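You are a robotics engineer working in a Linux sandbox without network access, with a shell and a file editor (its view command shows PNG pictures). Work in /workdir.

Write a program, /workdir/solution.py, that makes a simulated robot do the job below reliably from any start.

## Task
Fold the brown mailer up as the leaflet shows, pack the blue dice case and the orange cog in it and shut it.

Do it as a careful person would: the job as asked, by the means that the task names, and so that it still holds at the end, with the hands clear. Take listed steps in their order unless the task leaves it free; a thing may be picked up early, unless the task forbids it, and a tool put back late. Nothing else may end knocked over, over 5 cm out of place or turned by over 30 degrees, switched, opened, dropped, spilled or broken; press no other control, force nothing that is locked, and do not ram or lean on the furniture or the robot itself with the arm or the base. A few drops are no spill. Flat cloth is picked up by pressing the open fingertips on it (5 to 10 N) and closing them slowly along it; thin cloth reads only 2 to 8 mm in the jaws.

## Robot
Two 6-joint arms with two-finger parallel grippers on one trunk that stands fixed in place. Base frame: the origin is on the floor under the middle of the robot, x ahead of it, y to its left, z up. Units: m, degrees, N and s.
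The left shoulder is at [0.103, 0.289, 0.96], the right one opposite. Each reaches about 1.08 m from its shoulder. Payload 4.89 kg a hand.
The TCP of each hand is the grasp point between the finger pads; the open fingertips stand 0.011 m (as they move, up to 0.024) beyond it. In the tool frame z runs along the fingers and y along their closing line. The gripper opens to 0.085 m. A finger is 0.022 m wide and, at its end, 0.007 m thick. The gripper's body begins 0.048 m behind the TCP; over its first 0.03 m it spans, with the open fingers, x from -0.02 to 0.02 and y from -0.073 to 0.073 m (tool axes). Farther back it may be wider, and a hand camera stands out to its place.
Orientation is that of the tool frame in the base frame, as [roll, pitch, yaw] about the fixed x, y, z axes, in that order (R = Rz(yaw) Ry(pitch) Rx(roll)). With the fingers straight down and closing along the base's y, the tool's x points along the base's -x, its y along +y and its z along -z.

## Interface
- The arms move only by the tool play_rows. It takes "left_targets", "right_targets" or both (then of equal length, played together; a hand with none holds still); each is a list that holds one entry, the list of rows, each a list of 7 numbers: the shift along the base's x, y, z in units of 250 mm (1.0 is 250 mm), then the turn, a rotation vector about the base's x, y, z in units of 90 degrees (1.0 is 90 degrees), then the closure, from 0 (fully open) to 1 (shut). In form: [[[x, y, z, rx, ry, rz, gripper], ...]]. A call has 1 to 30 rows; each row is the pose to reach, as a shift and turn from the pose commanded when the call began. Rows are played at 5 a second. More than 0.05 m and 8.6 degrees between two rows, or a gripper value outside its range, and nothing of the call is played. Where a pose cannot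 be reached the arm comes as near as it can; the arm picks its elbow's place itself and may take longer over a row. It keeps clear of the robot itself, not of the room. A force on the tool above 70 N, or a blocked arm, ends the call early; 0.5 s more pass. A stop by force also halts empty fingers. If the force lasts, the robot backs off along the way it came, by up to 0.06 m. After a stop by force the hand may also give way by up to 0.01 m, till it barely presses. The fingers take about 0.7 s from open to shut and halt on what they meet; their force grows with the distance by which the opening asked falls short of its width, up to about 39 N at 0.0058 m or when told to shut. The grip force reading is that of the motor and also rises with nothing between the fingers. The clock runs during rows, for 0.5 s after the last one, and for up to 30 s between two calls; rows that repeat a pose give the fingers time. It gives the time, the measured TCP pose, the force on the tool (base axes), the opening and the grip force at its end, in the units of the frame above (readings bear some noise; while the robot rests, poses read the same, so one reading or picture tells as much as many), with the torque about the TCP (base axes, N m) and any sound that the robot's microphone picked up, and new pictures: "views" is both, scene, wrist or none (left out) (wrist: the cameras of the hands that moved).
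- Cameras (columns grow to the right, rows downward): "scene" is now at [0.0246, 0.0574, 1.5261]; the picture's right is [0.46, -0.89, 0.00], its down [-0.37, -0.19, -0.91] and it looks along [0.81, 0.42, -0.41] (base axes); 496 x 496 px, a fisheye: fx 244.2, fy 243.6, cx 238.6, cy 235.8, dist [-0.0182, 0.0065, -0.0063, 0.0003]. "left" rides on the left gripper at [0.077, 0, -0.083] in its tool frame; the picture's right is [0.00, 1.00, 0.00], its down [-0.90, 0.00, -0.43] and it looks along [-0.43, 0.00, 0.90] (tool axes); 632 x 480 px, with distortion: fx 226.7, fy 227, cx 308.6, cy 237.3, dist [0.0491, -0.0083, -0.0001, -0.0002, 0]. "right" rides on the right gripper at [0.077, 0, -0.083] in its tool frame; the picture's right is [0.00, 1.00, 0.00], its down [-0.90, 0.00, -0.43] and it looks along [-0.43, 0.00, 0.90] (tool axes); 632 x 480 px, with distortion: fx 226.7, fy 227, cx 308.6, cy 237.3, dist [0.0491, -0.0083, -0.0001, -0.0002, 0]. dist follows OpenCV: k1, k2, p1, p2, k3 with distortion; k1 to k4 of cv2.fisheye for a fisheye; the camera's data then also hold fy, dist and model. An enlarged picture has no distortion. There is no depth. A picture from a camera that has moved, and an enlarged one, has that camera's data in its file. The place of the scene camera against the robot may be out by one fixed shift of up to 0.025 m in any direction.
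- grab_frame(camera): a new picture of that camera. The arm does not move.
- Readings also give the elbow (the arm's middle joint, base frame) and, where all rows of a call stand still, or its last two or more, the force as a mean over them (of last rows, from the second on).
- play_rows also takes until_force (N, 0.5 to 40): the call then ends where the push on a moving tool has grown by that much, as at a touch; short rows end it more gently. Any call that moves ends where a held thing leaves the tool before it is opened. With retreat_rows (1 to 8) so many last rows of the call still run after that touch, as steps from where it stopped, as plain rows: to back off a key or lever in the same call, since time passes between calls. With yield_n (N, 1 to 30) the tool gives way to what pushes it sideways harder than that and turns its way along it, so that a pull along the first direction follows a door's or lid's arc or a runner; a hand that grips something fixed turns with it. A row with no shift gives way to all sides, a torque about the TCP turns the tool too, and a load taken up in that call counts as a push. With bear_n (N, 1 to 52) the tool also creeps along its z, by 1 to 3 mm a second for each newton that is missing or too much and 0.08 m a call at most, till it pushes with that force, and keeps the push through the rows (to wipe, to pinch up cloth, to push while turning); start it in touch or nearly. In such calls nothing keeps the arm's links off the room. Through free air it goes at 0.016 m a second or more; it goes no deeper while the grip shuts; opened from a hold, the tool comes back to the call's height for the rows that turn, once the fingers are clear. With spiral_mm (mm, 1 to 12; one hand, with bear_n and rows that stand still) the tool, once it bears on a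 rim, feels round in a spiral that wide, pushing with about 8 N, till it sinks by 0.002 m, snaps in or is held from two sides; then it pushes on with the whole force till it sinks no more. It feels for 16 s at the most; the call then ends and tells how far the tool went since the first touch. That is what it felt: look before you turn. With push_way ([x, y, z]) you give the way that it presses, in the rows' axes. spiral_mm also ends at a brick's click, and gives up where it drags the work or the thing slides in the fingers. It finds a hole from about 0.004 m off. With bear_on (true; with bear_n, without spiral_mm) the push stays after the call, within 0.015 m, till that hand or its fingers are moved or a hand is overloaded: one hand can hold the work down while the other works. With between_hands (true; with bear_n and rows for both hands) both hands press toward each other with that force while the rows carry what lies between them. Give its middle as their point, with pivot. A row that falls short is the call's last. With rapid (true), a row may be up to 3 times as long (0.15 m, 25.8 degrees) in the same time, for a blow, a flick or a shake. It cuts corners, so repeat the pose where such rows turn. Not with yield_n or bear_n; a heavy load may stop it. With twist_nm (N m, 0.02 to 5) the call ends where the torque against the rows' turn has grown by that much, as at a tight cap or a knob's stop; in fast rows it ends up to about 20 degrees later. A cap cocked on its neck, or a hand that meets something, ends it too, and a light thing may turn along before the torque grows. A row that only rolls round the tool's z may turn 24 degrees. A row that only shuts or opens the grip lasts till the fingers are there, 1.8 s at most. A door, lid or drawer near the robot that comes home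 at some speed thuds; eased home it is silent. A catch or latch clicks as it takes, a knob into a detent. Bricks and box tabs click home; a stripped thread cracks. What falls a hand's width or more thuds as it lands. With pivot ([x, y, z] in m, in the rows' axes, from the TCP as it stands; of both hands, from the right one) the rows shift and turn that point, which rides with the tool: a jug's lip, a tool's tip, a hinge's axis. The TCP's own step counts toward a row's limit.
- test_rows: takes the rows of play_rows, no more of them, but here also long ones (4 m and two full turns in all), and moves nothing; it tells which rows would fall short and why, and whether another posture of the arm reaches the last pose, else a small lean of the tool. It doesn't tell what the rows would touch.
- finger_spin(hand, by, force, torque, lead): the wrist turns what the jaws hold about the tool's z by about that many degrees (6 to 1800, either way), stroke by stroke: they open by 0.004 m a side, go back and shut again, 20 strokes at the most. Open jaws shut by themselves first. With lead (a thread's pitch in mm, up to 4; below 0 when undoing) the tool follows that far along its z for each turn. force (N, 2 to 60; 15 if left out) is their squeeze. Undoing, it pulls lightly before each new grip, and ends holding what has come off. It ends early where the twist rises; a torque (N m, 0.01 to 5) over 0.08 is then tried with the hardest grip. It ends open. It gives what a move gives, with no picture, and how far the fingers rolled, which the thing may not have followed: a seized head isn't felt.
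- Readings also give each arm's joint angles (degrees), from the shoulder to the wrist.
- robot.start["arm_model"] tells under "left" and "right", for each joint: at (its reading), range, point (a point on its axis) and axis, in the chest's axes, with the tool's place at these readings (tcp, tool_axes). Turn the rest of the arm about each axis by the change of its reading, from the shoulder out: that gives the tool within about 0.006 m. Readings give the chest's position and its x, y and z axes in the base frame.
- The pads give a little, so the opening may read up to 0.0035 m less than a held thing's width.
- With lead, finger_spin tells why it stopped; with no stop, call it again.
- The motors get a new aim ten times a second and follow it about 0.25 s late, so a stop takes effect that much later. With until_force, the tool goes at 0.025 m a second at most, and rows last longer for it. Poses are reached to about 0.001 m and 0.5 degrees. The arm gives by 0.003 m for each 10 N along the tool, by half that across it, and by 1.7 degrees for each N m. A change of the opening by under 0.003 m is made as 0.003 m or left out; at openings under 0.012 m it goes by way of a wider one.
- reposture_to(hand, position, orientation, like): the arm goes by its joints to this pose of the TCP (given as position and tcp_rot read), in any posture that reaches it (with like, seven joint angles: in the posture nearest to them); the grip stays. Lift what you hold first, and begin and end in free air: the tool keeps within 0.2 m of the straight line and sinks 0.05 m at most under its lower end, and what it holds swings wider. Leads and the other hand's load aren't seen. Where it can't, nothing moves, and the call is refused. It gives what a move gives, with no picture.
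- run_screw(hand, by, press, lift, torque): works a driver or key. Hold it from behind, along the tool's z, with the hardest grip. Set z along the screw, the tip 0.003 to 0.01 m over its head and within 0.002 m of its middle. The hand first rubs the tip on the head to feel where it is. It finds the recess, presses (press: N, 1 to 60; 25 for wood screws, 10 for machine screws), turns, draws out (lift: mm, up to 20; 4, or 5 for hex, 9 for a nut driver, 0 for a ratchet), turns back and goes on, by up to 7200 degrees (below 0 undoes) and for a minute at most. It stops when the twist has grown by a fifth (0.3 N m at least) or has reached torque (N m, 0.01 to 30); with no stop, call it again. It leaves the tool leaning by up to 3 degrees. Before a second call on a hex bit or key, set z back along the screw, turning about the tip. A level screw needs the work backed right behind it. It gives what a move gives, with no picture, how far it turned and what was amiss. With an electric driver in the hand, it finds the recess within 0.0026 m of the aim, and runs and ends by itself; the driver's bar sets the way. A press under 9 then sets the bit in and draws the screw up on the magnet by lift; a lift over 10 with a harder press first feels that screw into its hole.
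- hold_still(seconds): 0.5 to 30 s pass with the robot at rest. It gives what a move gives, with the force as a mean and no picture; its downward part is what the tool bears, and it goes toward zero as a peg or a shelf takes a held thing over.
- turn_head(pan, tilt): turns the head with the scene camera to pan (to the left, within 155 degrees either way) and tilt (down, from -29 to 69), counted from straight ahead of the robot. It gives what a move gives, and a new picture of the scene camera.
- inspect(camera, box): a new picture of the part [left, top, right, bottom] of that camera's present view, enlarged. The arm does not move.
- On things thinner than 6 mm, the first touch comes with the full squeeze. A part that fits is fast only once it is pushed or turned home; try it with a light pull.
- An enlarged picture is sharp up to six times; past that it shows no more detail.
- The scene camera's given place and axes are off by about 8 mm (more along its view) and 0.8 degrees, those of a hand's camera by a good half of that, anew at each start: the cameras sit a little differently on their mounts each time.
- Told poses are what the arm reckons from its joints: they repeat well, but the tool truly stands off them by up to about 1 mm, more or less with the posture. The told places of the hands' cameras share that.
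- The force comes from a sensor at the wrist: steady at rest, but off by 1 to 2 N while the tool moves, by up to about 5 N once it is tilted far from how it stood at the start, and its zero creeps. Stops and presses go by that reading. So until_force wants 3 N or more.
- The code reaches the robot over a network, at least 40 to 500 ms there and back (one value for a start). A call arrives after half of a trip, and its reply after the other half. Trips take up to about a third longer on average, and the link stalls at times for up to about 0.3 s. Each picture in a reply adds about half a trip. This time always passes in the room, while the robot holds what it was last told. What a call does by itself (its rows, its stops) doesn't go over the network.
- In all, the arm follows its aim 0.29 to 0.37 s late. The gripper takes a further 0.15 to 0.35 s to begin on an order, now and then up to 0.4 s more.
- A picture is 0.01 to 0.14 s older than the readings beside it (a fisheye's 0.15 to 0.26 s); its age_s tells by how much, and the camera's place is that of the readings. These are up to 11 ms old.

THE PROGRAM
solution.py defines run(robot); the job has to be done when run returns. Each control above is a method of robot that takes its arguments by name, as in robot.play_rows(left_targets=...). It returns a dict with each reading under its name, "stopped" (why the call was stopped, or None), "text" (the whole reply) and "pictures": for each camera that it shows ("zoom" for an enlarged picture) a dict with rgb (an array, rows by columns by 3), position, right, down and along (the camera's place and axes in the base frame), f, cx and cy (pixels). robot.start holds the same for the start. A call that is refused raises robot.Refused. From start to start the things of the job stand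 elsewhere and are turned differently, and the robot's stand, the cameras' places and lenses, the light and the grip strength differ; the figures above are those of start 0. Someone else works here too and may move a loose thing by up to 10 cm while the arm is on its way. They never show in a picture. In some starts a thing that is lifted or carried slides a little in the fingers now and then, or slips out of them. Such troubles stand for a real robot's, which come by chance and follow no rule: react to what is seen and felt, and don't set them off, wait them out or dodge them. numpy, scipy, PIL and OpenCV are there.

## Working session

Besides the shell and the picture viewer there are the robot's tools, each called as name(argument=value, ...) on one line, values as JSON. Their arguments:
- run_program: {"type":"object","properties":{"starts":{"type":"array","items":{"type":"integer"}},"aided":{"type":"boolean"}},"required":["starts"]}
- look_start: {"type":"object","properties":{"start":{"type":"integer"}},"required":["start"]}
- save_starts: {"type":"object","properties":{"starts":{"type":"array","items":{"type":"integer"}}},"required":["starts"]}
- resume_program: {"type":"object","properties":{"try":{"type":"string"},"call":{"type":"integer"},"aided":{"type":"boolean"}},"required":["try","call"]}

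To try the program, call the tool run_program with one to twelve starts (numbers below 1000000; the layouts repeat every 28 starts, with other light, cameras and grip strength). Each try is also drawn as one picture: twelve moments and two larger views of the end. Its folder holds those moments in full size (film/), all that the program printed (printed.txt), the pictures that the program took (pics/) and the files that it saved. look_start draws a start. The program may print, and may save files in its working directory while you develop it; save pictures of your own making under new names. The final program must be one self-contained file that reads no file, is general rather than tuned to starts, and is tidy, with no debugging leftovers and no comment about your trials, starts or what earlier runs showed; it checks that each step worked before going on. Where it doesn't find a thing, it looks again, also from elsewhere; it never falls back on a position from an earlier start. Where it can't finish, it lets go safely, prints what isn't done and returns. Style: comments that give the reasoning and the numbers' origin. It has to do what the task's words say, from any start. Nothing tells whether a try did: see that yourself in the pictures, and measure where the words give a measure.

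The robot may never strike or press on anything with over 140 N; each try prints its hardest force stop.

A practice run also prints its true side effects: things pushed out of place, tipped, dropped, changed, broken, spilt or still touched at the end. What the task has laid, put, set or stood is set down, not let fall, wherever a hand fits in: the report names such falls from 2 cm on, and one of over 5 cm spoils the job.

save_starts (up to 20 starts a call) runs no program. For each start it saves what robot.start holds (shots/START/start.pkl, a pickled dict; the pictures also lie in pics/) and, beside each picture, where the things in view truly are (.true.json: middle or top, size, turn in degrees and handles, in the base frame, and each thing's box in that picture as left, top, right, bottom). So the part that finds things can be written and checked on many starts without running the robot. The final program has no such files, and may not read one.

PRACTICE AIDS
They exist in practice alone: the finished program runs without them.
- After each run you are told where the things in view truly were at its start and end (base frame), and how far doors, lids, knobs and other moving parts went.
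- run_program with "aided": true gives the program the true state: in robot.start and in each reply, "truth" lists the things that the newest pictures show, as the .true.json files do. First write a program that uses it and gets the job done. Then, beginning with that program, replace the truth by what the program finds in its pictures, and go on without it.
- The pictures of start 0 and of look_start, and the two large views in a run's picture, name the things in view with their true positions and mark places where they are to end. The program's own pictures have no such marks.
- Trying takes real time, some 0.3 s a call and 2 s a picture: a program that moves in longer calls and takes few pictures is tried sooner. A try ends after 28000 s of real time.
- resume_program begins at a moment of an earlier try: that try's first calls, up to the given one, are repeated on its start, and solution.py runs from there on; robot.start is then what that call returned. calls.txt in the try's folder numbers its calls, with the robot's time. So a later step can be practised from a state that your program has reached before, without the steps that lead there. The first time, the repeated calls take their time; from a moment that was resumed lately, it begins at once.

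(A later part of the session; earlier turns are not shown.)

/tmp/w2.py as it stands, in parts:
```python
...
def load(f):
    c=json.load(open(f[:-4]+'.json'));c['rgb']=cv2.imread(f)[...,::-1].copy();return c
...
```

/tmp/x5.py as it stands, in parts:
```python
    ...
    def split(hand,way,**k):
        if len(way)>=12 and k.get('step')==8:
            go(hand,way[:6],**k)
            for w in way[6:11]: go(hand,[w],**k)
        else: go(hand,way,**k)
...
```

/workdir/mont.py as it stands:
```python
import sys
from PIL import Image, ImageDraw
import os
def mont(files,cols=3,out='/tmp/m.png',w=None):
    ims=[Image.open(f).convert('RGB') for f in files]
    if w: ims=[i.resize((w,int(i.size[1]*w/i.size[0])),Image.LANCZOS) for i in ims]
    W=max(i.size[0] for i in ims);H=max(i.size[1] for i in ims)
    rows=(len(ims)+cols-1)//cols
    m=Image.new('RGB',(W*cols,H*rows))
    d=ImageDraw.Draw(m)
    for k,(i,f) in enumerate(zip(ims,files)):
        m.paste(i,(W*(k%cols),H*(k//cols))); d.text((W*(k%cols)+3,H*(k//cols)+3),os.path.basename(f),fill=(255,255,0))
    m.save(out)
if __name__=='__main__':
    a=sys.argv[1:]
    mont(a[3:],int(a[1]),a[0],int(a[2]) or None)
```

View /tmp/m.png

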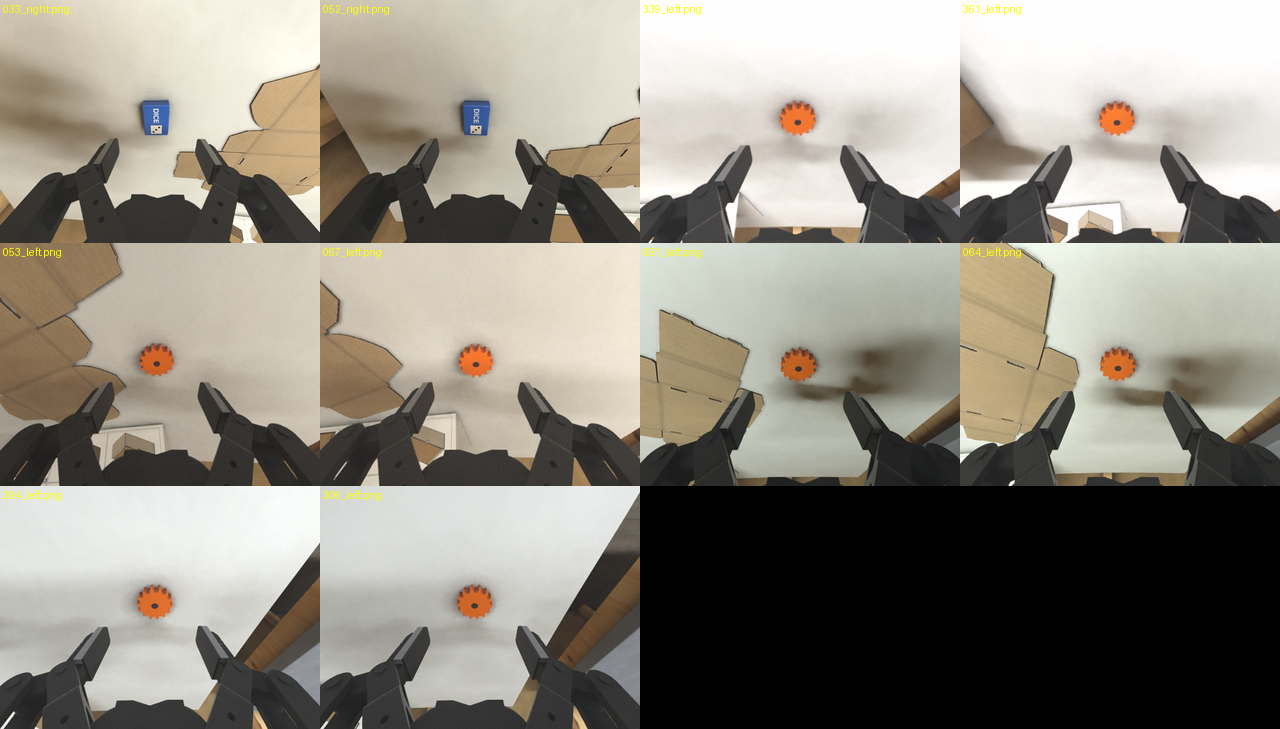

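run_program(starts=[124,125,126,127,128,129,130,131,132,133,134,135])

```text
start 124: the program ran to its end; ended at 697 s after 311 calls; force stops 0; side effects: none; picture: runs/051_start124/film.png
truly, at the start (base frame, m): brown mailer middle [0.733, -0.114, 0.741], turned -133.0 degrees; blue dice case middle [0.623, -0.385, 0.749], turned -133.0 degrees; brown mailer inside top [0.736, -0.117, 0.743], turned -133.0 degrees; orange cog middle [0.674, 0.167, 0.748], turned 77.0 degrees; brown mailer right inner wall middle [0.6, -0.256, 0.741], turned to 0.0 degrees (shut 90.0, open 0.0); brown mailer right wall top middle [0.623, -0.231, 0.741], turned to 0.0 degrees (shut 90.0, open 0.0); brown mailer right outer wall middle [0.647, -0.205, 0.741], turned to -0.0 degrees (shut 90.0, open 0.0); brown mailer right back ear middle [0.716, -0.255, 0.741], turned to 0.0 degrees (shut 90.0, open 0.0); brown mailer left front ear middle [0.749, 0.026, 0.741], turned to -0.0 degrees (shut 90.0, open 0.0); brown mailer right lid wing middle [0.784, -0.307, 0.741], turned to 0.0 degrees (shut 90.0, open 0.0); brown mailer right front ear middle [0.594, -0.139, 0.741], turned to -0.0 degrees (shut 90.0, open 0.0); brown mailer left inner wall middle [0.866, 0.027, 0.741], turned to 0.0 degrees (shut 90.0, open 0.0); brown mailer left wall top middle [0.842, 0.002, 0.741], turned to 0.0 degrees (shut 90.0, open 0.0); brown mailer front wall middle [0.671, -0.056, 0.741], turned to 0.0 degrees (shut 90.0, open 0.0); brown mailer left outer wall middle [0.818, -0.023, 0.741], turned to -0.0 degrees (shut 90.0, open 0.0); brown mailer back wall middle [0.795, -0.173, 0.741], turned to -0.0 degrees (shut 90.0, open 0.0)
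truly, at the end (base frame, m): brown mailer middle [0.578, 0.007, 0.741], turned -89.0 degrees; blue dice case middle [0.579, -0.04, 0.752], turned -179.0 degrees; brown mailer inside top [0.582, 0.007, 0.743], turned -89.0 degrees; orange cog middle [0.577, 0.024, 0.751], turned 79.0 degrees
truly, parts that move: brown mailer right inner wall turns from 90 (shut) to 0 (open) degrees: 0 at the start, 0 to 100.8 on the way, 92.3 at the end; brown mailer right wall top turns from 90 (shut) to 0 (open) degrees: 0 at the start, 0 to 99.3 on the way, 87 at the end; brown mailer right outer wall turns from 90 (shut) to 0 (open) degrees: -0 at the start, -0 to 90.4 on the way, 89.6 at the end; brown mailer right back ear turns from 90 (shut) to 0 (open) degrees: 0 at the start, -78.1 to 164.7 on the way, 89.5 at the end; brown mailer left front ear turns from 90 (shut) to 0 (open) degrees: -0 at the start, -74.7 to 162.3 on the way, 89.5 at the end; brown mailer right lid wing turns from 90 (shut) to 0 (open) degrees: 0 at the start, 0 to 160.6 on the way, 91.8 at the end; brown mailer right front ear turns from 90 (shut) to 0 (open) degrees: -0 at the start, -74.7 to 161.7 on the way, 89.5 at the end; brown mailer left inner wall turns from 90 (shut) to 0 (open) degrees: 0 at the start, 0 to 100.2 on the way, 92.5 at the end
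The mailer is folded, packed and shut.

start 125: the program ran to its end; ended at 630 s after 297 calls; force stops 0; side effects: none; picture: runs/051_start125/film.png
truly, at the start (base frame, m): brown mailer middle [0.612, 0.064, 0.741], turned -101.0 degrees; blue dice case middle [0.641, -0.388, 0.749], turned -19.0 degrees; brown mailer inside top [0.616, 0.063, 0.743], turned -101.0 degrees; orange cog middle [0.619, 0.348, 0.748], turned -83.0 degrees; brown mailer left inner wall middle [0.65, 0.254, 0.741], turned to 0.0 degrees (shut 90.0, open 0.0); brown mailer left wall top middle [0.643, 0.221, 0.741], turned to 0.0 degrees (shut 90.0, open 0.0); brown mailer left front ear middle [0.552, 0.192, 0.741], turned to -0.0 degrees (shut 90.0, open 0.0); brown mailer left outer wall middle [0.636, 0.186, 0.741], turned to -0.0 degrees (shut 90.0, open 0.0); brown mailer right inner wall middle [0.575, -0.127, 0.741], turned to 0.0 degrees (shut 90.0, open 0.0); brown mailer right wall top middle [0.582, -0.093, 0.741], turned to 0.0 degrees (shut 90.0, open 0.0); brown mailer right outer wall middle [0.588, -0.059, 0.741], turned to -0.0 degrees (shut 90.0, open 0.0); brown mailer right front ear middle [0.508, -0.032, 0.741], turned to -0.0 degrees (shut 90.0, open 0.0); brown mailer left back ear middle [0.717, 0.159, 0.741], turned to 0.0 degrees (shut 90.0, open 0.0); brown mailer front wall middle [0.529, 0.08, 0.741], turned to 0.0 degrees (shut 90.0, open 0.0); brown mailer right back ear middle [0.673, -0.064, 0.741], turned to 0.0 degrees (shut 90.0, open 0.0); brown mailer back wall middle [0.696, 0.047, 0.741], turned to -0.0 degrees (shut 90.0, open 0.0)
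truly, at the end (base frame, m): brown mailer middle [0.528, 0.009, 0.741], turned -89.0 degrees; blue dice case middle [0.532, -0.04, 0.752], turned 0.0 degrees; brown mailer inside top [0.532, 0.009, 0.743], turned -89.0 degrees; orange cog middle [0.525, 0.024, 0.751], turned -82.0 degrees; brown mailer left wall top middle [0.527, 0.099, 0.804], turned to 93.5 degrees (shut 90.0, open 0.0)
truly, parts that move: brown mailer left inner wall turns from 90 (shut) to 0 (open) degrees: 0 at the start, 0 to 100.5 on the way, 85.9 at the end; brown mailer left wall top turns from 90 (shut) to 0 (open) degrees: 0 at the start, -0.5 to 94.2 on the way, 93.5 at the end; brown mailer left front ear turns from 90 (shut) to 0 (open) degrees: -0 at the start, -74.9 to 163.4 on the way, 89.5 at the end; brown mailer left outer wall turns from 90 (shut) to 0 (open) degrees: -0 at the start, -0 to 90.4 on the way, 89.6 at the end; brown mailer right inner wall turns from 90 (shut) to 0 (open) degrees: 0 at the start, 0 to 100.6 on the way, 95.7 at the end; brown mailer right wall top turns from 90 (shut) to 0 (open) degrees: 0 at the start, 0 to 98.5 on the way, 83.6 at the end; brown mailer right outer wall turns from 90 (shut) to 0 (open) degrees: -0 at the start, -0 to 90.4 on the way, 89.6 at the end; brown mailer right front ear turns from 90 (shut) to 0 (open) degrees: -0 at the start, -74.9 to 159.5 on the way, 89.5 at the end
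The mailer is folded, packed and shut.

start 126: the program ran to its end; ended at 674 s after 310 calls; force stops 0; side effects: none; picture: runs/051_start126/film.png
truly, at the start (base frame, m): brown mailer middle [0.694, -0.166, 0.741], turned -32.0 degrees; blue dice case middle [0.501, -0.362, 0.749], turned 127.0 degrees; brown mailer inside top [0.696, -0.163, 0.743], turned -32.0 degrees; orange cog middle [0.665, 0.146, 0.748], turned -104.0 degrees; brown mailer left back ear middle [0.643, -0.035, 0.741], turned to 0.0 degrees (shut 90.0, open 0.0); brown mailer left inner wall middle [0.53, -0.063, 0.741], turned to 0.0 degrees (shut 90.0, open 0.0); brown mailer left lid wing middle [0.696, 0.033, 0.741], turned to 0.0 degrees (shut 90.0, open 0.0); brown mailer left wall top middle [0.559, -0.081, 0.741], turned to 0.0 degrees (shut 90.0, open 0.0); brown mailer left outer wall middle [0.588, -0.1, 0.741], turned to -0.0 degrees (shut 90.0, open 0.0); brown mailer lid middle [0.785, -0.023, 0.741], turned to -0.0 degrees (shut 90.0, open 0.0); brown mailer back wall middle [0.74, -0.094, 0.741], turned to -0.0 degrees (shut 90.0, open 0.0); brown mailer left front ear middle [0.553, -0.177, 0.741], turned to -0.0 degrees (shut 90.0, open 0.0); brown mailer tuck flap middle [0.827, 0.045, 0.741], turned to -0.0 degrees (shut 90.0, open 0.0); brown mailer right front ear middle [0.746, -0.298, 0.741], turned to -0.0 degrees (shut 90.0, open 0.0); brown mailer front wall middle [0.649, -0.238, 0.741], turned to 0.0 degrees (shut 90.0, open 0.0); brown mailer right outer wall middle [0.8, -0.233, 0.741], turned to -0.0 degrees (shut 90.0, open 0.0)
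truly, at the end (base frame, m): brown mailer middle [0.524, 0.005, 0.741], turned -90.0 degrees; blue dice case middle [0.527, -0.043, 0.752], turned 180.0 degrees; brown mailer inside top [0.528, 0.005, 0.743], turned -90.0 degrees; orange cog middle [0.524, 0.021, 0.751], turned -101.0 degrees; brown mailer left wall top middle [0.524, 0.095, 0.804], turned to 93.2 degrees (shut 90.0, open 0.0); brown mailer right wall top middle [0.524, -0.085, 0.805], turned to 87.1 degrees (shut 90.0, open 0.0)
truly, parts that move: brown mailer left back ear turns from 90 (shut) to 0 (open) degrees: 0 at the start, -78 to 163 on the way, 89.5 at the end; brown mailer left inner wall turns from 90 (shut) to 0 (open) degrees: 0 at the start, 0 to 100.2 on the way, 86.2 at the end; brown mailer left lid wing turns from 90 (shut) to 0 (open) degrees: 0 at the start, 0 to 160.5 on the way, 91.6 at the end; brown mailer left wall top turns from 90 (shut) to 0 (open) degrees: 0 at the start, -0.5 to 98.6 on the way, 93.2 at the end; brown mailer left outer wall turns from 90 (shut) to 0 (open) degrees: -0 at the start, -0 to 90.4 on the way, 89.6 at the end; brown mailer lid turns from 90 (shut) to 0 (open) degrees: -0 at the start, -2 to 91.4 on the way, 91.4 at the end; brown mailer back wall turns from 90 (shut) to 0 (open) degrees: -0 at the start, -0.2 to 162.4 on the way, 91.1 at the end; brown mailer left front ear turns from 90 (shut) to 0 (open) degrees: -0 at the start, -75.3 to 163.7 on the way, 89.5 at the end
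The mailer is folded, packed and shut.

start 127: the program ran to its end; ended at 717 s after 345 calls; force stops 0; side effects: none; picture: runs/051_start127/film.png
truly, at the start (base frame, m): brown mailer middle [0.733, 0.022, 0.741], turned 104.0 degrees; blue dice case middle [0.634, -0.454, 0.749], turned 67.0 degrees; brown mailer inside top [0.729, 0.021, 0.743], turned 104.0 degrees; orange cog middle [0.785, 0.329, 0.748], turned -77.0 degrees; brown mailer left lid wing middle [0.594, -0.122, 0.741], turned to 0.0 degrees (shut 90.0, open 0.0); brown mailer left back ear middle [0.679, -0.109, 0.741], turned to 0.0 degrees (shut 90.0, open 0.0); brown mailer right inner wall middle [0.684, 0.21, 0.741], turned to 0.0 degrees (shut 90.0, open 0.0); brown mailer right wall top middle [0.693, 0.176, 0.741], turned to 0.0 degrees (shut 90.0, open 0.0); brown mailer left inner wall middle [0.781, -0.166, 0.741], turned to 0.0 degrees (shut 90.0, open 0.0); brown mailer left wall top middle [0.772, -0.133, 0.741], turned to 0.0 degrees (shut 90.0, open 0.0); brown mailer right outer wall middle [0.702, 0.143, 0.741], turned to -0.0 degrees (shut 90.0, open 0.0); brown mailer right back ear middle [0.623, 0.111, 0.741], turned to 0.0 degrees (shut 90.0, open 0.0); brown mailer tuck flap middle [0.491, -0.04, 0.741], turned to -0.0 degrees (shut 90.0, open 0.0); brown mailer lid middle [0.568, -0.02, 0.741], turned to -0.0 degrees (shut 90.0, open 0.0); brown mailer left outer wall middle [0.764, -0.1, 0.741], turned to -0.0 degrees (shut 90.0, open 0.0); brown mailer right lid wing middle [0.542, 0.081, 0.741], turned to 0.0 degrees (shut 90.0, open 0.0)
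truly, at the end (base frame, m): brown mailer middle [0.526, 0.005, 0.741], turned -90.0 degrees; blue dice case middle [0.529, -0.043, 0.752], turned 1.0 degrees; brown mailer inside top [0.53, 0.005, 0.743], turned -90.0 degrees; orange cog middle [0.524, 0.021, 0.751], turned -79.0 degrees; brown mailer left wall top middle [0.525, 0.096, 0.804], turned to 91.5 degrees (shut 90.0, open 0.0); brown mailer right wall top middle [0.527, -0.085, 0.805], turned to 87.6 degrees (shut 90.0, open 0.0)
truly, parts that move: brown mailer left lid wing turns from 90 (shut) to 0 (open) degrees: 0 at the start, 0 to 161.2 on the way, 91.4 at the end; brown mailer left back ear turns from 90 (shut) to 0 (open) degrees: 0 at the start, -78.4 to 163.2 on the way, 89.5 at the end; brown mailer right inner wall turns from 90 (shut) to 0 (open) degrees: 0 at the start, 0 to 100.8 on the way, 91.7 at the end; brown mailer right wall top turns from 90 (shut) to 0 (open) degrees: 0 at the start, 0 to 99 on the way, 87.6 at the end; brown mailer left inner wall turns from 90 (shut) to 0 (open) degrees: 0 at the start, 0 to 100.5 on the way, 87.8 at the end; brown mailer left wall top turns from 90 (shut) to 0 (open) degrees: 0 at the start, -0.5 to 95 on the way, 91.5 at the end; brown mailer right outer wall turns from 90 (shut) to 0 (open) degrees: -0 at the start, -0 to 90.4 on the way, 89.6 at the end; brown mailer right back ear turns from 90 (shut) to 0 (open) degrees: 0 at the start, -78.4 to 165.9 on the way, 89.5 at the end
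The mailer is folded, packed and shut.

start 128: the program ran to its end; ended at 626 s after 280 calls; force stops 0; side effects: none; picture: runs/051_start128/film.png
truly, at the start (base frame, m): brown mailer middle [0.708, -0.007, 0.741], turned -172.0 degrees; blue dice case middle [0.606, -0.416, 0.749], turned -178.0 degrees; brown mailer inside top [0.708, -0.011, 0.743], turned -172.0 degrees; orange cog middle [0.878, 0.375, 0.748], turned 168.0 degrees; brown mailer right lid wing middle [0.626, -0.19, 0.741], turned to 0.0 degrees (shut 90.0, open 0.0); brown mailer lid middle [0.731, -0.175, 0.741], turned to -0.0 degrees (shut 90.0, open 0.0); brown mailer tuck flap middle [0.741, -0.255, 0.741], turned to -0.0 degrees (shut 90.0, open 0.0); brown mailer right back ear middle [0.606, -0.106, 0.741], turned to 0.0 degrees (shut 90.0, open 0.0); brown mailer back wall middle [0.719, -0.092, 0.741], turned to -0.0 degrees (shut 90.0, open 0.0); brown mailer left lid wing middle [0.835, -0.161, 0.741], turned to 0.0 degrees (shut 90.0, open 0.0); brown mailer right outer wall middle [0.584, -0.024, 0.741], turned to -0.0 degrees (shut 90.0, open 0.0); brown mailer right wall top middle [0.549, -0.029, 0.741], turned to -0.0 degrees (shut 90.0, open 0.0); brown mailer front wall middle [0.696, 0.077, 0.741], turned to 0.0 degrees (shut 90.0, open 0.0); brown mailer left front ear middle [0.809, 0.091, 0.741], turned to -0.0 degrees (shut 90.0, open 0.0); brown mailer right inner wall middle [0.515, -0.034, 0.741], turned to -0.0 degrees (shut 90.0, open 0.0); brown mailer left back ear middle [0.832, -0.075, 0.741], turned to 0.0 degrees (shut 90.0, open 0.0)
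truly, at the end (base frame, m): brown mailer middle [0.625, 0.007, 0.741], turned -89.0 degrees; blue dice case middle [0.627, -0.043, 0.752], turned -179.0 degrees; brown mailer inside top [0.629, 0.007, 0.743], turned -89.0 degrees; orange cog middle [0.621, 0.023, 0.751], turned 170.0 degrees
truly, parts that move: brown mailer right lid wing turns from 90 (shut) to 0 (open) degrees: 0 at the start, 0 to 159.1 on the way, 90.8 at the end; brown mailer lid turns from 90 (shut) to 0 (open) degrees: -0 at the start, -1.9 to 91.3 on the way, 91.3 at the end; brown mailer tuck flap turns from 90 (shut) to 0 (open) degrees: -0 at the start, -0 to 110.7 on the way, 88.2 at the end; brown mailer right back ear turns from 90 (shut) to 0 (open) degrees: 0 at the start, -77.9 to 164.3 on the way, 89.5 at the end; brown mailer back wall turns from 90 (shut) to 0 (open) degrees: -0 at the start, -0.2 to 162.4 on the way, 91.1 at the end; brown mailer left lid wing turns from 90 (shut) to 0 (open) degrees: 0 at the start, 0 to 161.2 on the way, 92.2 at the end; brown mailer right outer wall turns from 90 (shut) to 0 (open) degrees: -0 at the start, -0 to 90.4 on the way, 89.6 at the end; brown mailer right wall top turns from 90 (shut) to 0 (open) degrees: -0 at the start, -0 to 98.2 on the way, 83.2 at the end
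The mailer is folded, packed and shut.

start 129: the program ran to its end; ended at 695 s after 326 calls; force stops 0; side effects: none; picture: runs/051_start129/film.png
truly, at the start (base frame, m): brown mailer middle [0.681, -0.03, 0.741], turned -148.0 degrees; blue dice case middle [0.635, -0.345, 0.749], turned -22.0 degrees; brown mailer inside top [0.683, -0.033, 0.743], turned -148.0 degrees; orange cog middle [0.621, 0.175, 0.748], turned 117.0 degrees; brown mailer right lid wing middle [0.681, -0.23, 0.741], turned to 0.0 degrees (shut 90.0, open 0.0); brown mailer right back ear middle [0.628, -0.161, 0.741], turned to 0.0 degrees (shut 90.0, open 0.0); brown mailer left front ear middle [0.734, 0.101, 0.741], turned to -0.0 degrees (shut 90.0, open 0.0); brown mailer tuck flap middle [0.812, -0.242, 0.741], turned to -0.0 degrees (shut 90.0, open 0.0); brown mailer lid middle [0.77, -0.174, 0.741], turned to -0.0 degrees (shut 90.0, open 0.0); brown mailer right inner wall middle [0.516, -0.132, 0.741], turned to 0.0 degrees (shut 90.0, open 0.0); brown mailer right wall top middle [0.545, -0.114, 0.741], turned to -0.0 degrees (shut 90.0, open 0.0); brown mailer right outer wall middle [0.575, -0.096, 0.741], turned to -0.0 degrees (shut 90.0, open 0.0); brown mailer back wall middle [0.726, -0.103, 0.741], turned to -0.0 degrees (shut 90.0, open 0.0); brown mailer front wall middle [0.636, 0.043, 0.741], turned to 0.0 degrees (shut 90.0, open 0.0); brown mailer left wall top middle [0.817, 0.054, 0.741], turned to 0.0 degrees (shut 90.0, open 0.0); brown mailer left outer wall middle [0.787, 0.036, 0.741], turned to -0.0 degrees (shut 90.0, open 0.0)
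truly, at the end (base frame, m): brown mailer middle [0.626, 0.004, 0.741], turned -89.0 degrees; blue dice case middle [0.629, -0.043, 0.752], turned 1.0 degrees; brown mailer inside top [0.63, 0.004, 0.743], turned -89.0 degrees; orange cog middle [0.622, 0.021, 0.751], turned 118.0 degrees
truly, parts that move: brown mailer right lid wing turns from 90 (shut) to 0 (open) degrees: 0 at the start, 0 to 163.3 on the way, 94.1 at the end; brown mailer right back ear turns from 90 (shut) to 0 (open) degrees: 0 at the start, -77.6 to 166.2 on the way, 89.5 at the end; brown mailer left front ear turns from 90 (shut) to 0 (open) degrees: -0 at the start, -74.9 to 162.3 on the way, 89.5 at the end; brown mailer tuck flap turns from 90 (shut) to 0 (open) degrees: -0 at the start, -0 to 114.4 on the way, 88.2 at the end; brown mailer lid turns from 90 (shut) to 0 (open) degrees: -0 at the start, -2 to 91.4 on the way, 91.4 at the end; brown mailer right inner wall turns from 90 (shut) to 0 (open) degrees: 0 at the start, 0 to 100.7 on the way, 93.6 at the end; brown mailer right wall top turns from 90 (shut) to 0 (open) degrees: -0 at the start, -0 to 99.4 on the way, 85.7 at the end; brown mailer right outer wall turns from 90 (shut) to 0 (open) degrees: -0 at the start, -0 to 90.4 on the way, 89.6 at the end
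The mailer is folded, packed and shut.

start 130: the program ran to its end; ended at 814 s after 323 calls; force stops 0; side effects: none; picture: runs/051_start130/film.png
truly, at the start (base frame, m): brown mailer middle [0.784, -0.032, 0.741], turned 114.0 degrees; blue dice case middle [0.629, -0.488, 0.749], turned -61.0 degrees; brown mailer inside top [0.78, -0.034, 0.743], turned 114.0 degrees; orange cog middle [0.609, 0.264, 0.748], turned -95.0 degrees; brown mailer left lid wing middle [0.672, -0.198, 0.741], turned to 0.0 degrees (shut 90.0, open 0.0); brown mailer right inner wall middle [0.704, 0.145, 0.741], turned to 0.0 degrees (shut 90.0, open 0.0); brown mailer tuck flap middle [0.556, -0.135, 0.741], turned to -0.0 degrees (shut 90.0, open 0.0); brown mailer right back ear middle [0.66, 0.037, 0.741], turned to 0.0 degrees (shut 90.0, open 0.0); brown mailer right lid wing middle [0.586, -0.006, 0.741], turned to 0.0 degrees (shut 90.0, open 0.0); brown mailer right wall top middle [0.718, 0.114, 0.741], turned to 0.0 degrees (shut 90.0, open 0.0); brown mailer left back ear middle [0.754, -0.17, 0.741], turned to 0.0 degrees (shut 90.0, open 0.0); brown mailer lid middle [0.629, -0.102, 0.741], turned to -0.0 degrees (shut 90.0, open 0.0); brown mailer right outer wall middle [0.732, 0.082, 0.741], turned to -0.0 degrees (shut 90.0, open 0.0); brown mailer left inner wall middle [0.863, -0.209, 0.741], turned to 0.0 degrees (shut 90.0, open 0.0); brown mailer left wall top middle [0.849, -0.178, 0.741], turned to 0.0 degrees (shut 90.0, open 0.0); brown mailer back wall middle [0.706, -0.067, 0.741], turned to -0.0 degrees (shut 90.0, open 0.0)
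truly, at the end (base frame, m): brown mailer middle [0.524, 0.007, 0.741], turned -90.0 degrees; blue dice case middle [0.525, -0.042, 0.752], turned 0.0 degrees; brown mailer inside top [0.528, 0.007, 0.743], turned -90.0 degrees; orange cog middle [0.526, 0.023, 0.751], turned -94.0 degrees; brown mailer left wall top middle [0.524, 0.097, 0.804], turned to 90.9 degrees (shut 90.0, open 0.0)
truly, parts that move: brown mailer left lid wing turns from 90 (shut) to 0 (open) degrees: 0 at the start, 0 to 160.7 on the way, 92.8 at the end; brown mailer right inner wall turns from 90 (shut) to 0 (open) degrees: 0 at the start, 0 to 100.6 on the way, 90 at the end; brown mailer tuck flap turns from 90 (shut) to 0 (open) degrees: -0 at the start, -0 to 113.8 on the way, 88.3 at the end; brown mailer right back ear turns from 90 (shut) to 0 (open) degrees: 0 at the start, -77.8 to 164.8 on the way, 89.5 at the end; brown mailer right lid wing turns from 90 (shut) to 0 (open) degrees: 0 at the start, 0 to 161.5 on the way, 92.7 at the end; brown mailer right wall top turns from 90 (shut) to 0 (open) degrees: 0 at the start, 0 to 99.1 on the way, 89.4 at the end; brown mailer left back ear turns from 90 (shut) to 0 (open) degrees: 0 at the start, -77.8 to 162.9 on the way, 89.5 at the end; brown mailer lid turns from 90 (shut) to 0 (open) degrees: -0 at the start, -2.3 to 91.3 on the way, 91.3 at the end
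The mailer is folded, packed and shut.

start 131: the program ran to its end; ended at 731 s after 296 calls; force stops 0; side effects: none; picture: runs/051_start131/film.png
truly, at the start (base frame, m): brown mailer middle [0.69, 0.09, 0.741], turned -155.0 degrees; blue dice case middle [0.774, -0.274, 0.749], turned 165.0 degrees; brown mailer inside top [0.692, 0.086, 0.743], turned -155.0 degrees; orange cog middle [0.89, 0.282, 0.748], turned -123.0 degrees; brown mailer right lid wing middle [0.667, -0.109, 0.741], turned to 0.0 degrees (shut 90.0, open 0.0); brown mailer tuck flap middle [0.796, -0.137, 0.741], turned to -0.0 degrees (shut 90.0, open 0.0); brown mailer right back ear middle [0.623, -0.035, 0.741], turned to 0.0 degrees (shut 90.0, open 0.0); brown mailer lid middle [0.762, -0.064, 0.741], turned to -0.0 degrees (shut 90.0, open 0.0); brown mailer front wall middle [0.654, 0.167, 0.741], turned to 0.0 degrees (shut 90.0, open 0.0); brown mailer left front ear middle [0.757, 0.214, 0.741], turned to -0.0 degrees (shut 90.0, open 0.0); brown mailer back wall middle [0.726, 0.012, 0.741], turned to -0.0 degrees (shut 90.0, open 0.0); brown mailer right front ear middle [0.551, 0.118, 0.741], turned to -0.0 degrees (shut 90.0, open 0.0); brown mailer right wall top middle [0.545, 0.022, 0.741], turned to -0.0 degrees (shut 90.0, open 0.0); brown mailer right outer wall middle [0.577, 0.037, 0.741], turned to -0.0 degrees (shut 90.0, open 0.0); brown mailer right inner wall middle [0.514, 0.007, 0.741], turned to -0.0 degrees (shut 90.0, open 0.0); brown mailer left lid wing middle [0.857, -0.02, 0.741], turned to 0.0 degrees (shut 90.0, open 0.0)
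truly, at the end (base frame, m): brown mailer middle [0.625, 0.004, 0.741], turned -89.0 degrees; blue dice case middle [0.627, -0.043, 0.752], turned -179.0 degrees; brown mailer inside top [0.629, 0.004, 0.743], turned -89.0 degrees; orange cog middle [0.623, 0.021, 0.751], turned -121.0 degrees
truly, parts that move: brown mailer right lid wing turns from 90 (shut) to 0 (open) degrees: 0 at the start, 0 to 161.8 on the way, 93.6 at the end; brown mailer tuck flap turns from 90 (shut) to 0 (open) degrees: -0 at the start, -0 to 111.5 on the way, 88.3 at the end; brown mailer right back ear turns from 90 (shut) to 0 (open) degrees: 0 at the start, -78 to 163.5 on the way, 89.5 at the end; brown mailer lid turns from 90 (shut) to 0 (open) degrees: -0 at the start, -2.1 to 91.3 on the way, 91.3 at the end; brown mailer front wall turns from 90 (shut) to 0 (open) degrees: 0 at the start, -2.9 to 161.6 on the way, 89.2 at the end; brown mailer left front ear turns from 90 (shut) to 0 (open) degrees: -0 at the start, -74.5 to 162.8 on the way, 89.5 at the end; brown mailer back wall turns from 90 (shut) to 0 (open) degrees: -0 at the start, -0.3 to 162.4 on the way, 91.1 at the end; brown mailer right front ear turns from 90 (shut) to 0 (open) degrees: -0 at the start, -74.5 to 162.9 on the way, 89.5 at the end
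The mailer is folded, packed and shut.

start 132: the program ran to its end; ended at 747 s after 336 calls; force stops 0; side effects: none; picture: runs/051_start132/film.png
truly, at the start (base frame, m): brown mailer middle [0.622, 0.1, 0.741], turned -101.0 degrees; blue dice case middle [0.71, -0.179, 0.749], turned 31.0 degrees; brown mailer inside top [0.626, 0.1, 0.743], turned -101.0 degrees; orange cog middle [0.828, 0.328, 0.748], turned -107.0 degrees; brown mailer right inner wall middle [0.587, -0.09, 0.741], turned to 0.0 degrees (shut 90.0, open 0.0); brown mailer right wall top middle [0.593, -0.057, 0.741], turned to 0.0 degrees (shut 90.0, open 0.0); brown mailer right outer wall middle [0.599, -0.022, 0.741], turned to -0.0 degrees (shut 90.0, open 0.0); brown mailer right back ear middle [0.684, -0.027, 0.741], turned to 0.0 degrees (shut 90.0, open 0.0); brown mailer right front ear middle [0.519, 0.004, 0.741], turned to -0.0 degrees (shut 90.0, open 0.0); brown mailer right lid wing middle [0.77, -0.034, 0.741], turned to 0.0 degrees (shut 90.0, open 0.0); brown mailer back wall middle [0.707, 0.085, 0.741], turned to -0.0 degrees (shut 90.0, open 0.0); brown mailer front wall middle [0.539, 0.116, 0.741], turned to 0.0 degrees (shut 90.0, open 0.0); brown mailer lid middle [0.789, 0.069, 0.741], turned to -0.0 degrees (shut 90.0, open 0.0)
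truly, at the end (base frame, m): brown mailer middle [0.625, 0.007, 0.741], turned -89.0 degrees; blue dice case middle [0.629, -0.042, 0.752], turned 1.0 degrees; brown mailer inside top [0.629, 0.007, 0.743], turned -89.0 degrees; orange cog middle [0.622, 0.023, 0.751], turned -102.0 degrees
truly, parts that move: brown mailer right inner wall turns from 90 (shut) to 0 (open) degrees: 0 at the start, 0 to 102.3 on the way, 97.7 at the end; brown mailer right wall top turns from 90 (shut) to 0 (open) degrees: 0 at the start, 0 to 98.2 on the way, 81.6 at the end; brown mailer right outer wall turns from 90 (shut) to 0 (open) degrees: -0 at the start, -0 to 90.4 on the way, 89.6 at the end; brown mailer right back ear turns from 90 (shut) to 0 (open) degrees: 0 at the start, -78 to 162.9 on the way, 89.5 at the end; brown mailer right front ear turns from 90 (shut) to 0 (open) degrees: -0 at the start, -74.9 to 162 on the way, 89.5 at the end; brown mailer right lid wing turns from 90 (shut) to 0 (open) degrees: 0 at the start, 0 to 159.3 on the way, 91.1 at the end; brown mailer back wall turns from 90 (shut) to 0 (open) degrees: -0 at the start, -0.2 to 162.4 on the way, 91.1 at the end; brown mailer front wall turns from 90 (shut) to 0 (open) degrees: 0 at the start, -2.8 to 161.7 on the way, 89.3 at the end
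The mailer is folded, packed and shut.

start 133: the program ran to its end; ended at 646 s after 292 calls; force stops 0; side effects: none; picture: runs/051_start133/film.png
truly, at the start (base frame, m): brown mailer middle [0.658, -0.077, 0.741], turned -101.0 degrees; blue dice case middle [0.777, -0.414, 0.749], turned 114.0 degrees; brown mailer inside top [0.662, -0.078, 0.743], turned -101.0 degrees; orange cog middle [0.825, 0.088, 0.748], turned -126.0 degrees; brown mailer right inner wall middle [0.622, -0.268, 0.741], turned to 0.0 degrees (shut 90.0, open 0.0); brown mailer right wall top middle [0.629, -0.234, 0.741], turned to 0.0 degrees (shut 90.0, open 0.0); brown mailer right outer wall middle [0.635, -0.2, 0.741], turned to -0.0 degrees (shut 90.0, open 0.0); brown mailer right back ear middle [0.72, -0.204, 0.741], turned to 0.0 degrees (shut 90.0, open 0.0); brown mailer left inner wall middle [0.693, 0.114, 0.741], turned to 0.0 degrees (shut 90.0, open 0.0); brown mailer right front ear middle [0.554, -0.174, 0.741], turned to -0.0 degrees (shut 90.0, open 0.0); brown mailer left wall top middle [0.687, 0.08, 0.741], turned to 0.0 degrees (shut 90.0, open 0.0); brown mailer left front ear middle [0.596, 0.05, 0.741], turned to -0.0 degrees (shut 90.0, open 0.0); brown mailer left outer wall middle [0.681, 0.046, 0.741], turned to -0.0 degrees (shut 90.0, open 0.0); brown mailer right lid wing middle [0.805, -0.212, 0.741], turned to 0.0 degrees (shut 90.0, open 0.0); brown mailer left back ear middle [0.761, 0.019, 0.741], turned to 0.0 degrees (shut 90.0, open 0.0); brown mailer front wall middle [0.574, -0.062, 0.741], turned to 0.0 degrees (shut 90.0, open 0.0)
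truly, at the end (base frame, m): brown mailer middle [0.581, 0.003, 0.741], turned -90.0 degrees; blue dice case middle [0.581, -0.047, 0.752], turned -180.0 degrees; brown mailer inside top [0.585, 0.003, 0.743], turned -90.0 degrees; orange cog middle [0.582, 0.019, 0.751], turned -127.0 degrees
truly, parts that move: brown mailer right inner wall turns from 90 (shut) to 0 (open) degrees: 0 at the start, 0 to 100.1 on the way, 93.4 at the end; brown mailer right wall top turns from 90 (shut) to 0 (open) degrees: 0 at the start, 0 to 98.5 on the way, 85.9 at the end; brown mailer right outer wall turns from 90 (shut) to 0 (open) degrees: -0 at the start, -0 to 90.4 on the way, 89.6 at the end; brown mailer right back ear turns from 90 (shut) to 0 (open) degrees: 0 at the start, -78.3 to 163.8 on the way, 89.5 at the end; brown mailer left inner wall turns from 90 (shut) to 0 (open) degrees: 0 at the start, 0 to 100.2 on the way, 85.9 at the end; brown mailer right front ear turns from 90 (shut) to 0 (open) degrees: -0 at the start, -74.9 to 164.2 on the way, 89.5 at the end; brown mailer left wall top turns from 90 (shut) to 0 (open) degrees: 0 at the start, -0.5 to 98.7 on the way, 93.5 at the end; brown mailer left front ear turns from 90 (shut) to 0 (open) degrees: -0 at the start, -74.9 to 160.2 on the way, 89.5 at the end
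The mailer is folded, packed and shut.

start 134: the program ran to its end; ended at 716 s after 317 calls; force stops 0; side effects: none; picture: runs/051_start134/film.png
truly, at the start (base frame, m): brown mailer middle [0.777, -0.156, 0.741], turned 46.0 degrees; blue dice case middle [0.815, -0.413, 0.749], turned 114.0 degrees; brown mailer inside top [0.774, -0.153, 0.743], turned 46.0 degrees; orange cog middle [0.533, 0.111, 0.748], turned -37.0 degrees; brown mailer tuck flap middle [0.596, 0.016, 0.741], turned to -0.0 degrees (shut 90.0, open 0.0); brown mailer right lid wing middle [0.727, 0.037, 0.741], turned to 0.0 degrees (shut 90.0, open 0.0); brown mailer lid middle [0.654, -0.039, 0.741], turned to -0.0 degrees (shut 90.0, open 0.0); brown mailer right back ear middle [0.795, -0.016, 0.741], turned to 0.0 degrees (shut 90.0, open 0.0); brown mailer left inner wall middle [0.643, -0.297, 0.741], turned to 0.0 degrees (shut 90.0, open 0.0); brown mailer back wall middle [0.715, -0.097, 0.741], turned to -0.0 degrees (shut 90.0, open 0.0); brown mailer left wall top middle [0.667, -0.272, 0.741], turned to 0.0 degrees (shut 90.0, open 0.0); brown mailer left lid wing middle [0.582, -0.116, 0.741], turned to 0.0 degrees (shut 90.0, open 0.0); brown mailer left outer wall middle [0.691, -0.247, 0.741], turned to -0.0 degrees (shut 90.0, open 0.0); brown mailer left front ear middle [0.76, -0.297, 0.741], turned to -0.0 degrees (shut 90.0, open 0.0); brown mailer right wall top middle [0.887, -0.04, 0.741], turned to 0.0 degrees (shut 90.0, open 0.0); brown mailer right outer wall middle [0.863, -0.066, 0.741], turned to -0.0 degrees (shut 90.0, open 0.0)
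truly, at the end (base frame, m): brown mailer middle [0.576, 0.007, 0.741], turned -90.0 degrees; blue dice case middle [0.577, -0.041, 0.752], turned -179.0 degrees; brown mailer inside top [0.58, 0.007, 0.743], turned -90.0 degrees; orange cog middle [0.576, 0.024, 0.751], turned -41.0 degrees
truly, parts that move: brown mailer tuck flap turns from 90 (shut) to 0 (open) degrees: -0 at the start, -0 to 112.8 on the way, 88.1 at the end; brown mailer right lid wing turns from 90 (shut) to 0 (open) degrees: 0 at the start, 0 to 160.4 on the way, 91.5 at the end; brown mailer lid turns from 90 (shut) to 0 (open) degrees: -0 at the start, -2.1 to 91.5 on the way, 91.5 at the end; brown mailer right back ear turns from 90 (shut) to 0 (open) degrees: 0 at the start, -78.1 to 163.1 on the way, 89.5 at the end; brown mailer left inner wall turns from 90 (shut) to 0 (open) degrees: 0 at the start, 0 to 101.2 on the way, 87.2 at the end; brown mailer back wall turns from 90 (shut) to 0 (open) degrees: -0 at the start, -0.3 to 162.4 on the way, 91 at the end; brown mailer left wall top turns from 90 (shut) to 0 (open) degrees: 0 at the start, -0.4 to 98.9 on the way, 92.1 at the end; brown mailer left lid wing turns from 90 (shut) to 0 (open) degrees: 0 at the start, 0 to 160.3 on the way, 91.6 at the end
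The mailer is folded, packed and shut.

start 135: the program ran to its end; ended at 654 s after 311 calls; force stops 0; side effects: none; picture: runs/051_start135/film.png
truly, at the start (base frame, m): brown mailer middle [0.698, -0.111, 0.741], turned -134.0 degrees; blue dice case middle [0.463, -0.377, 0.749], turned 70.0 degrees; brown mailer inside top [0.701, -0.114, 0.743], turned -134.0 degrees; orange cog middle [0.846, 0.131, 0.748], turned 25.0 degrees; brown mailer right inner wall middle [0.563, -0.25, 0.741], turned to 0.0 degrees (shut 90.0, open 0.0); brown mailer right wall top middle [0.587, -0.226, 0.741], turned to 0.0 degrees (shut 90.0, open 0.0); brown mailer right outer wall middle [0.611, -0.201, 0.741], turned to -0.0 degrees (shut 90.0, open 0.0); brown mailer right back ear middle [0.679, -0.251, 0.741], turned to 0.0 degrees (shut 90.0, open 0.0); brown mailer right front ear middle [0.558, -0.134, 0.741], turned to -0.0 degrees (shut 90.0, open 0.0); brown mailer right lid wing middle [0.746, -0.305, 0.741], turned to 0.0 degrees (shut 90.0, open 0.0); brown mailer left front ear middle [0.717, 0.029, 0.741], turned to -0.0 degrees (shut 90.0, open 0.0); brown mailer front wall middle [0.637, -0.052, 0.741], turned to 0.0 degrees (shut 90.0, open 0.0); brown mailer back wall middle [0.759, -0.171, 0.741], turned to -0.0 degrees (shut 90.0, open 0.0); brown mailer lid middle [0.819, -0.229, 0.741], turned to -0.0 degrees (shut 90.0, open 0.0); brown mailer left outer wall middle [0.785, -0.022, 0.741], turned to -0.0 degrees (shut 90.0, open 0.0); brown mailer left wall top middle [0.81, 0.003, 0.741], turned to 0.0 degrees (shut 90.0, open 0.0)
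truly, at the end (base frame, m): brown mailer middle [0.525, 0.004, 0.741], turned -89.0 degrees; blue dice case middle [0.529, -0.044, 0.752], turned 1.0 degrees; brown mailer inside top [0.529, 0.004, 0.743], turned -89.0 degrees; orange cog middle [0.526, 0.021, 0.751], turned 26.0 degrees; brown mailer right wall top middle [0.526, -0.087, 0.805], turned to 86.6 degrees (shut 90.0, open 0.0); brown mailer left wall top middle [0.524, 0.094, 0.804], turned to 91.2 degrees (shut 90.0, open 0.0)
truly, parts that move: brown mailer right inner wall turns from 90 (shut) to 0 (open) degrees: 0 at the start, 0 to 100.7 on the way, 92.8 at the end; brown mailer right wall top turns from 90 (shut) to 0 (open) degrees: 0 at the start, 0 to 99.2 on the way, 86.6 at the end; brown mailer right outer wall turns from 90 (shut) to 0 (open) degrees: -0 at the start, -0 to 90.4 on the way, 89.6 at the end; brown mailer right back ear turns from 90 (shut) to 0 (open) degrees: 0 at the start, -78.1 to 163.8 on the way, 89.5 at the end; brown mailer right front ear turns from 90 (shut) to 0 (open) degrees: -0 at the start, -74.7 to 161.9 on the way, 89.5 at the end; brown mailer right lid wing turns from 90 (shut) to 0 (open) degrees: 0 at the start, 0 to 161.1 on the way, 92.6 at the end; brown mailer left front ear turns from 90 (shut) to 0 (open) degrees: -0 at the start, -74.7 to 164.4 on the way, 89.5 at the end; brown mailer front wall turns from 90 (shut) to 0 (open) degrees: 0 at the start, -3 to 161.7 on the way, 89.3 at the end
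The mailer is folded, packed and shut.
```

```bash
cd /workdir; grep -c _log solution.py; cmp solution.py runs/051_start135/solution.py && echo same; fs=""; for d in runs/051_*; do f=$(ls $d/pics/*_right.png | tail -1); fs="$fs $f"; done; python3 mont.py /tmp/m.png 4 320 $fs; python3 - <<'E'
import glob,re,json,os
for d in sorted(glob.glob('runs/051_*')):
    rows=[]
    for f in sorted(glob.glob(d+'/pics/*_left.json')+glob.glob(d+'/pics/*_right.json'), key=lambda s:os.path.basename(s)):
        j=json.load(open(f))
        if 'position' not in j: continue
        a=j['along']; p=j['position']
        if -0.83<a[2]<-0.60 and a[0]>0.2:
            rows.append((os.path.basename(f)[:-5],p))
    print(d[-3:], ' '.join(f"{n}({p[0]:.2f},{p[1]:.2f},{p[2]:.3f})" for n,p in rows))
    L=[l.split() for l in open(d+'/calls.txt')]
    print('    test_rows', [l[0] for l in L if l[3]=='test_rows'])
E
```

```text
0
same
124 032_right(0.55,-0.46,0.895) 051_left(0.57,0.17,0.895) 261_right(0.59,-0.44,0.894) 270_right(0.48,0.00,0.920) 295_left(0.59,0.45,0.894) 304_left(0.48,0.02,0.918)
    test_rows ['23', '39', '54', '68', '217', '249']
125 031_right(0.54,-0.35,0.895) 051_left(0.52,0.35,0.894) 244_right(0.54,-0.44,0.894) 252_right(0.43,0.00,0.919) 278_left(0.54,0.44,0.894) 287_left(0.43,0.02,0.917)
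    test_rows ['23', '39', '54', '202', '234']
126 031_right(0.44,-0.28,0.895) 051_left(0.56,0.14,0.895) 259_right(0.54,-0.44,0.894) 268_right(0.43,0.00,0.920) 293_left(0.54,0.44,0.894) 302_left(0.43,0.02,0.917)
    test_rows ['23', '39', '54', '68', '216', '248']
127 031_left(0.68,0.33,0.894) 272_right(0.60,-0.54,0.894) 281_right(0.43,0.00,0.920) 306_left(0.54,0.44,0.894) 328_left(0.51,0.39,0.895) 337_left(0.44,0.02,0.918)
    test_rows ['23', '38', '53', '67', '81', '229', '261', '282']
128 031_left(0.77,0.37,0.894) 226_right(0.51,-0.42,0.889) 235_right(0.53,0.00,0.914) 261_left(0.64,0.44,0.893) 269_left(0.53,0.02,0.917)
    test_rows ['23', '38', '186', '218']
129 031_right(0.54,-0.31,0.895) 036_right(0.58,-0.38,0.895) 055_left(0.52,0.18,0.894) 276_right(0.64,-0.44,0.894) 285_right(0.53,0.00,0.919) 310_left(0.64,0.45,0.893) 319_left(0.53,0.02,0.917)
    test_rows ['23', '27', '43', '58', '232', '264']
130 033_left(0.51,0.26,0.894) 274_right(0.58,-0.39,0.895) 283_right(0.43,0.00,0.919) 308_left(0.54,0.45,0.894) 317_left(0.43,0.02,0.917)
    test_rows ['23', '38', '53', '67', '81', '229', '261']
131 033_right(0.68,-0.25,0.895) 053_left(0.79,0.28,0.894) 245_right(0.64,-0.44,0.894) 254_right(0.53,0.00,0.919) 280_left(0.64,0.45,0.893) 288_left(0.53,0.02,0.918)
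    test_rows ['23', '39', '54', '202', '234']
132 033_right(0.62,-0.23,0.895) 053_left(0.73,0.33,0.893) 261_right(0.64,-0.44,0.894) 284_right(0.62,-0.40,0.894) 288_right(0.57,-0.42,0.895) 296_right(0.54,0.00,0.919) 322_left(0.63,0.44,0.894) 330_left(0.54,0.02,0.917)
    test_rows ['23', '39', '54', '68', '216', '237', '241', '273']
133 032_left(0.72,0.09,0.894) 227_right(0.73,-0.32,0.894) 236_right(0.48,0.00,0.919) 262_left(0.59,0.44,0.894) 273_left(0.61,0.36,0.894) 282_left(0.48,0.02,0.917)
    test_rows ['23', '38', '186', '218', '229']
134 032_left(0.43,0.11,0.894) 243_right(0.77,-0.32,0.895) 252_right(0.48,0.00,0.919) 277_left(0.59,0.44,0.894) 300_left(0.58,0.42,0.894) 308_left(0.49,0.02,0.917)
    test_rows ['23', '38', '53', '202', '234', '255']
135 031_right(0.43,-0.47,0.894) 051_left(0.74,0.13,0.894) 259_right(0.54,-0.44,0.895) 268_right(0.43,-0.00,0.919) 293_left(0.53,0.44,0.894) 302_left(0.43,0.02,0.917)
    test_rows ['23', '39', '54', '68', '216', '248']
```

View /tmp/m.png

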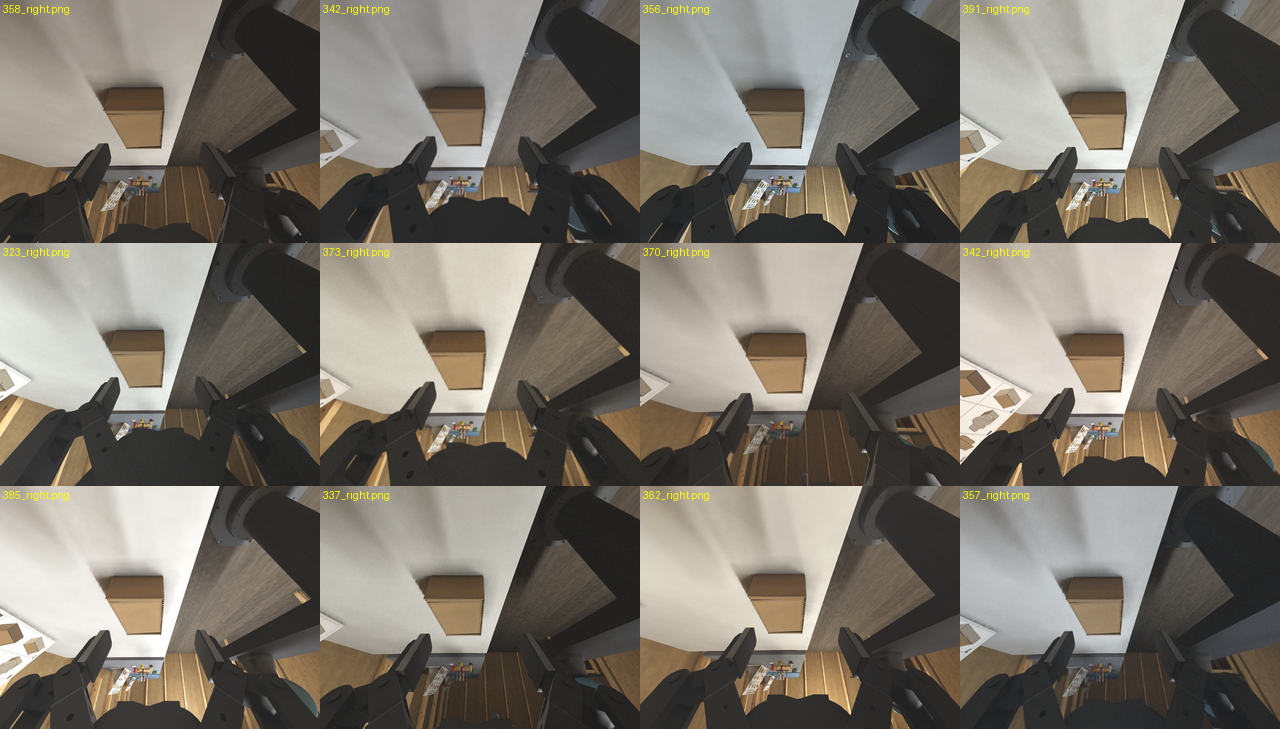

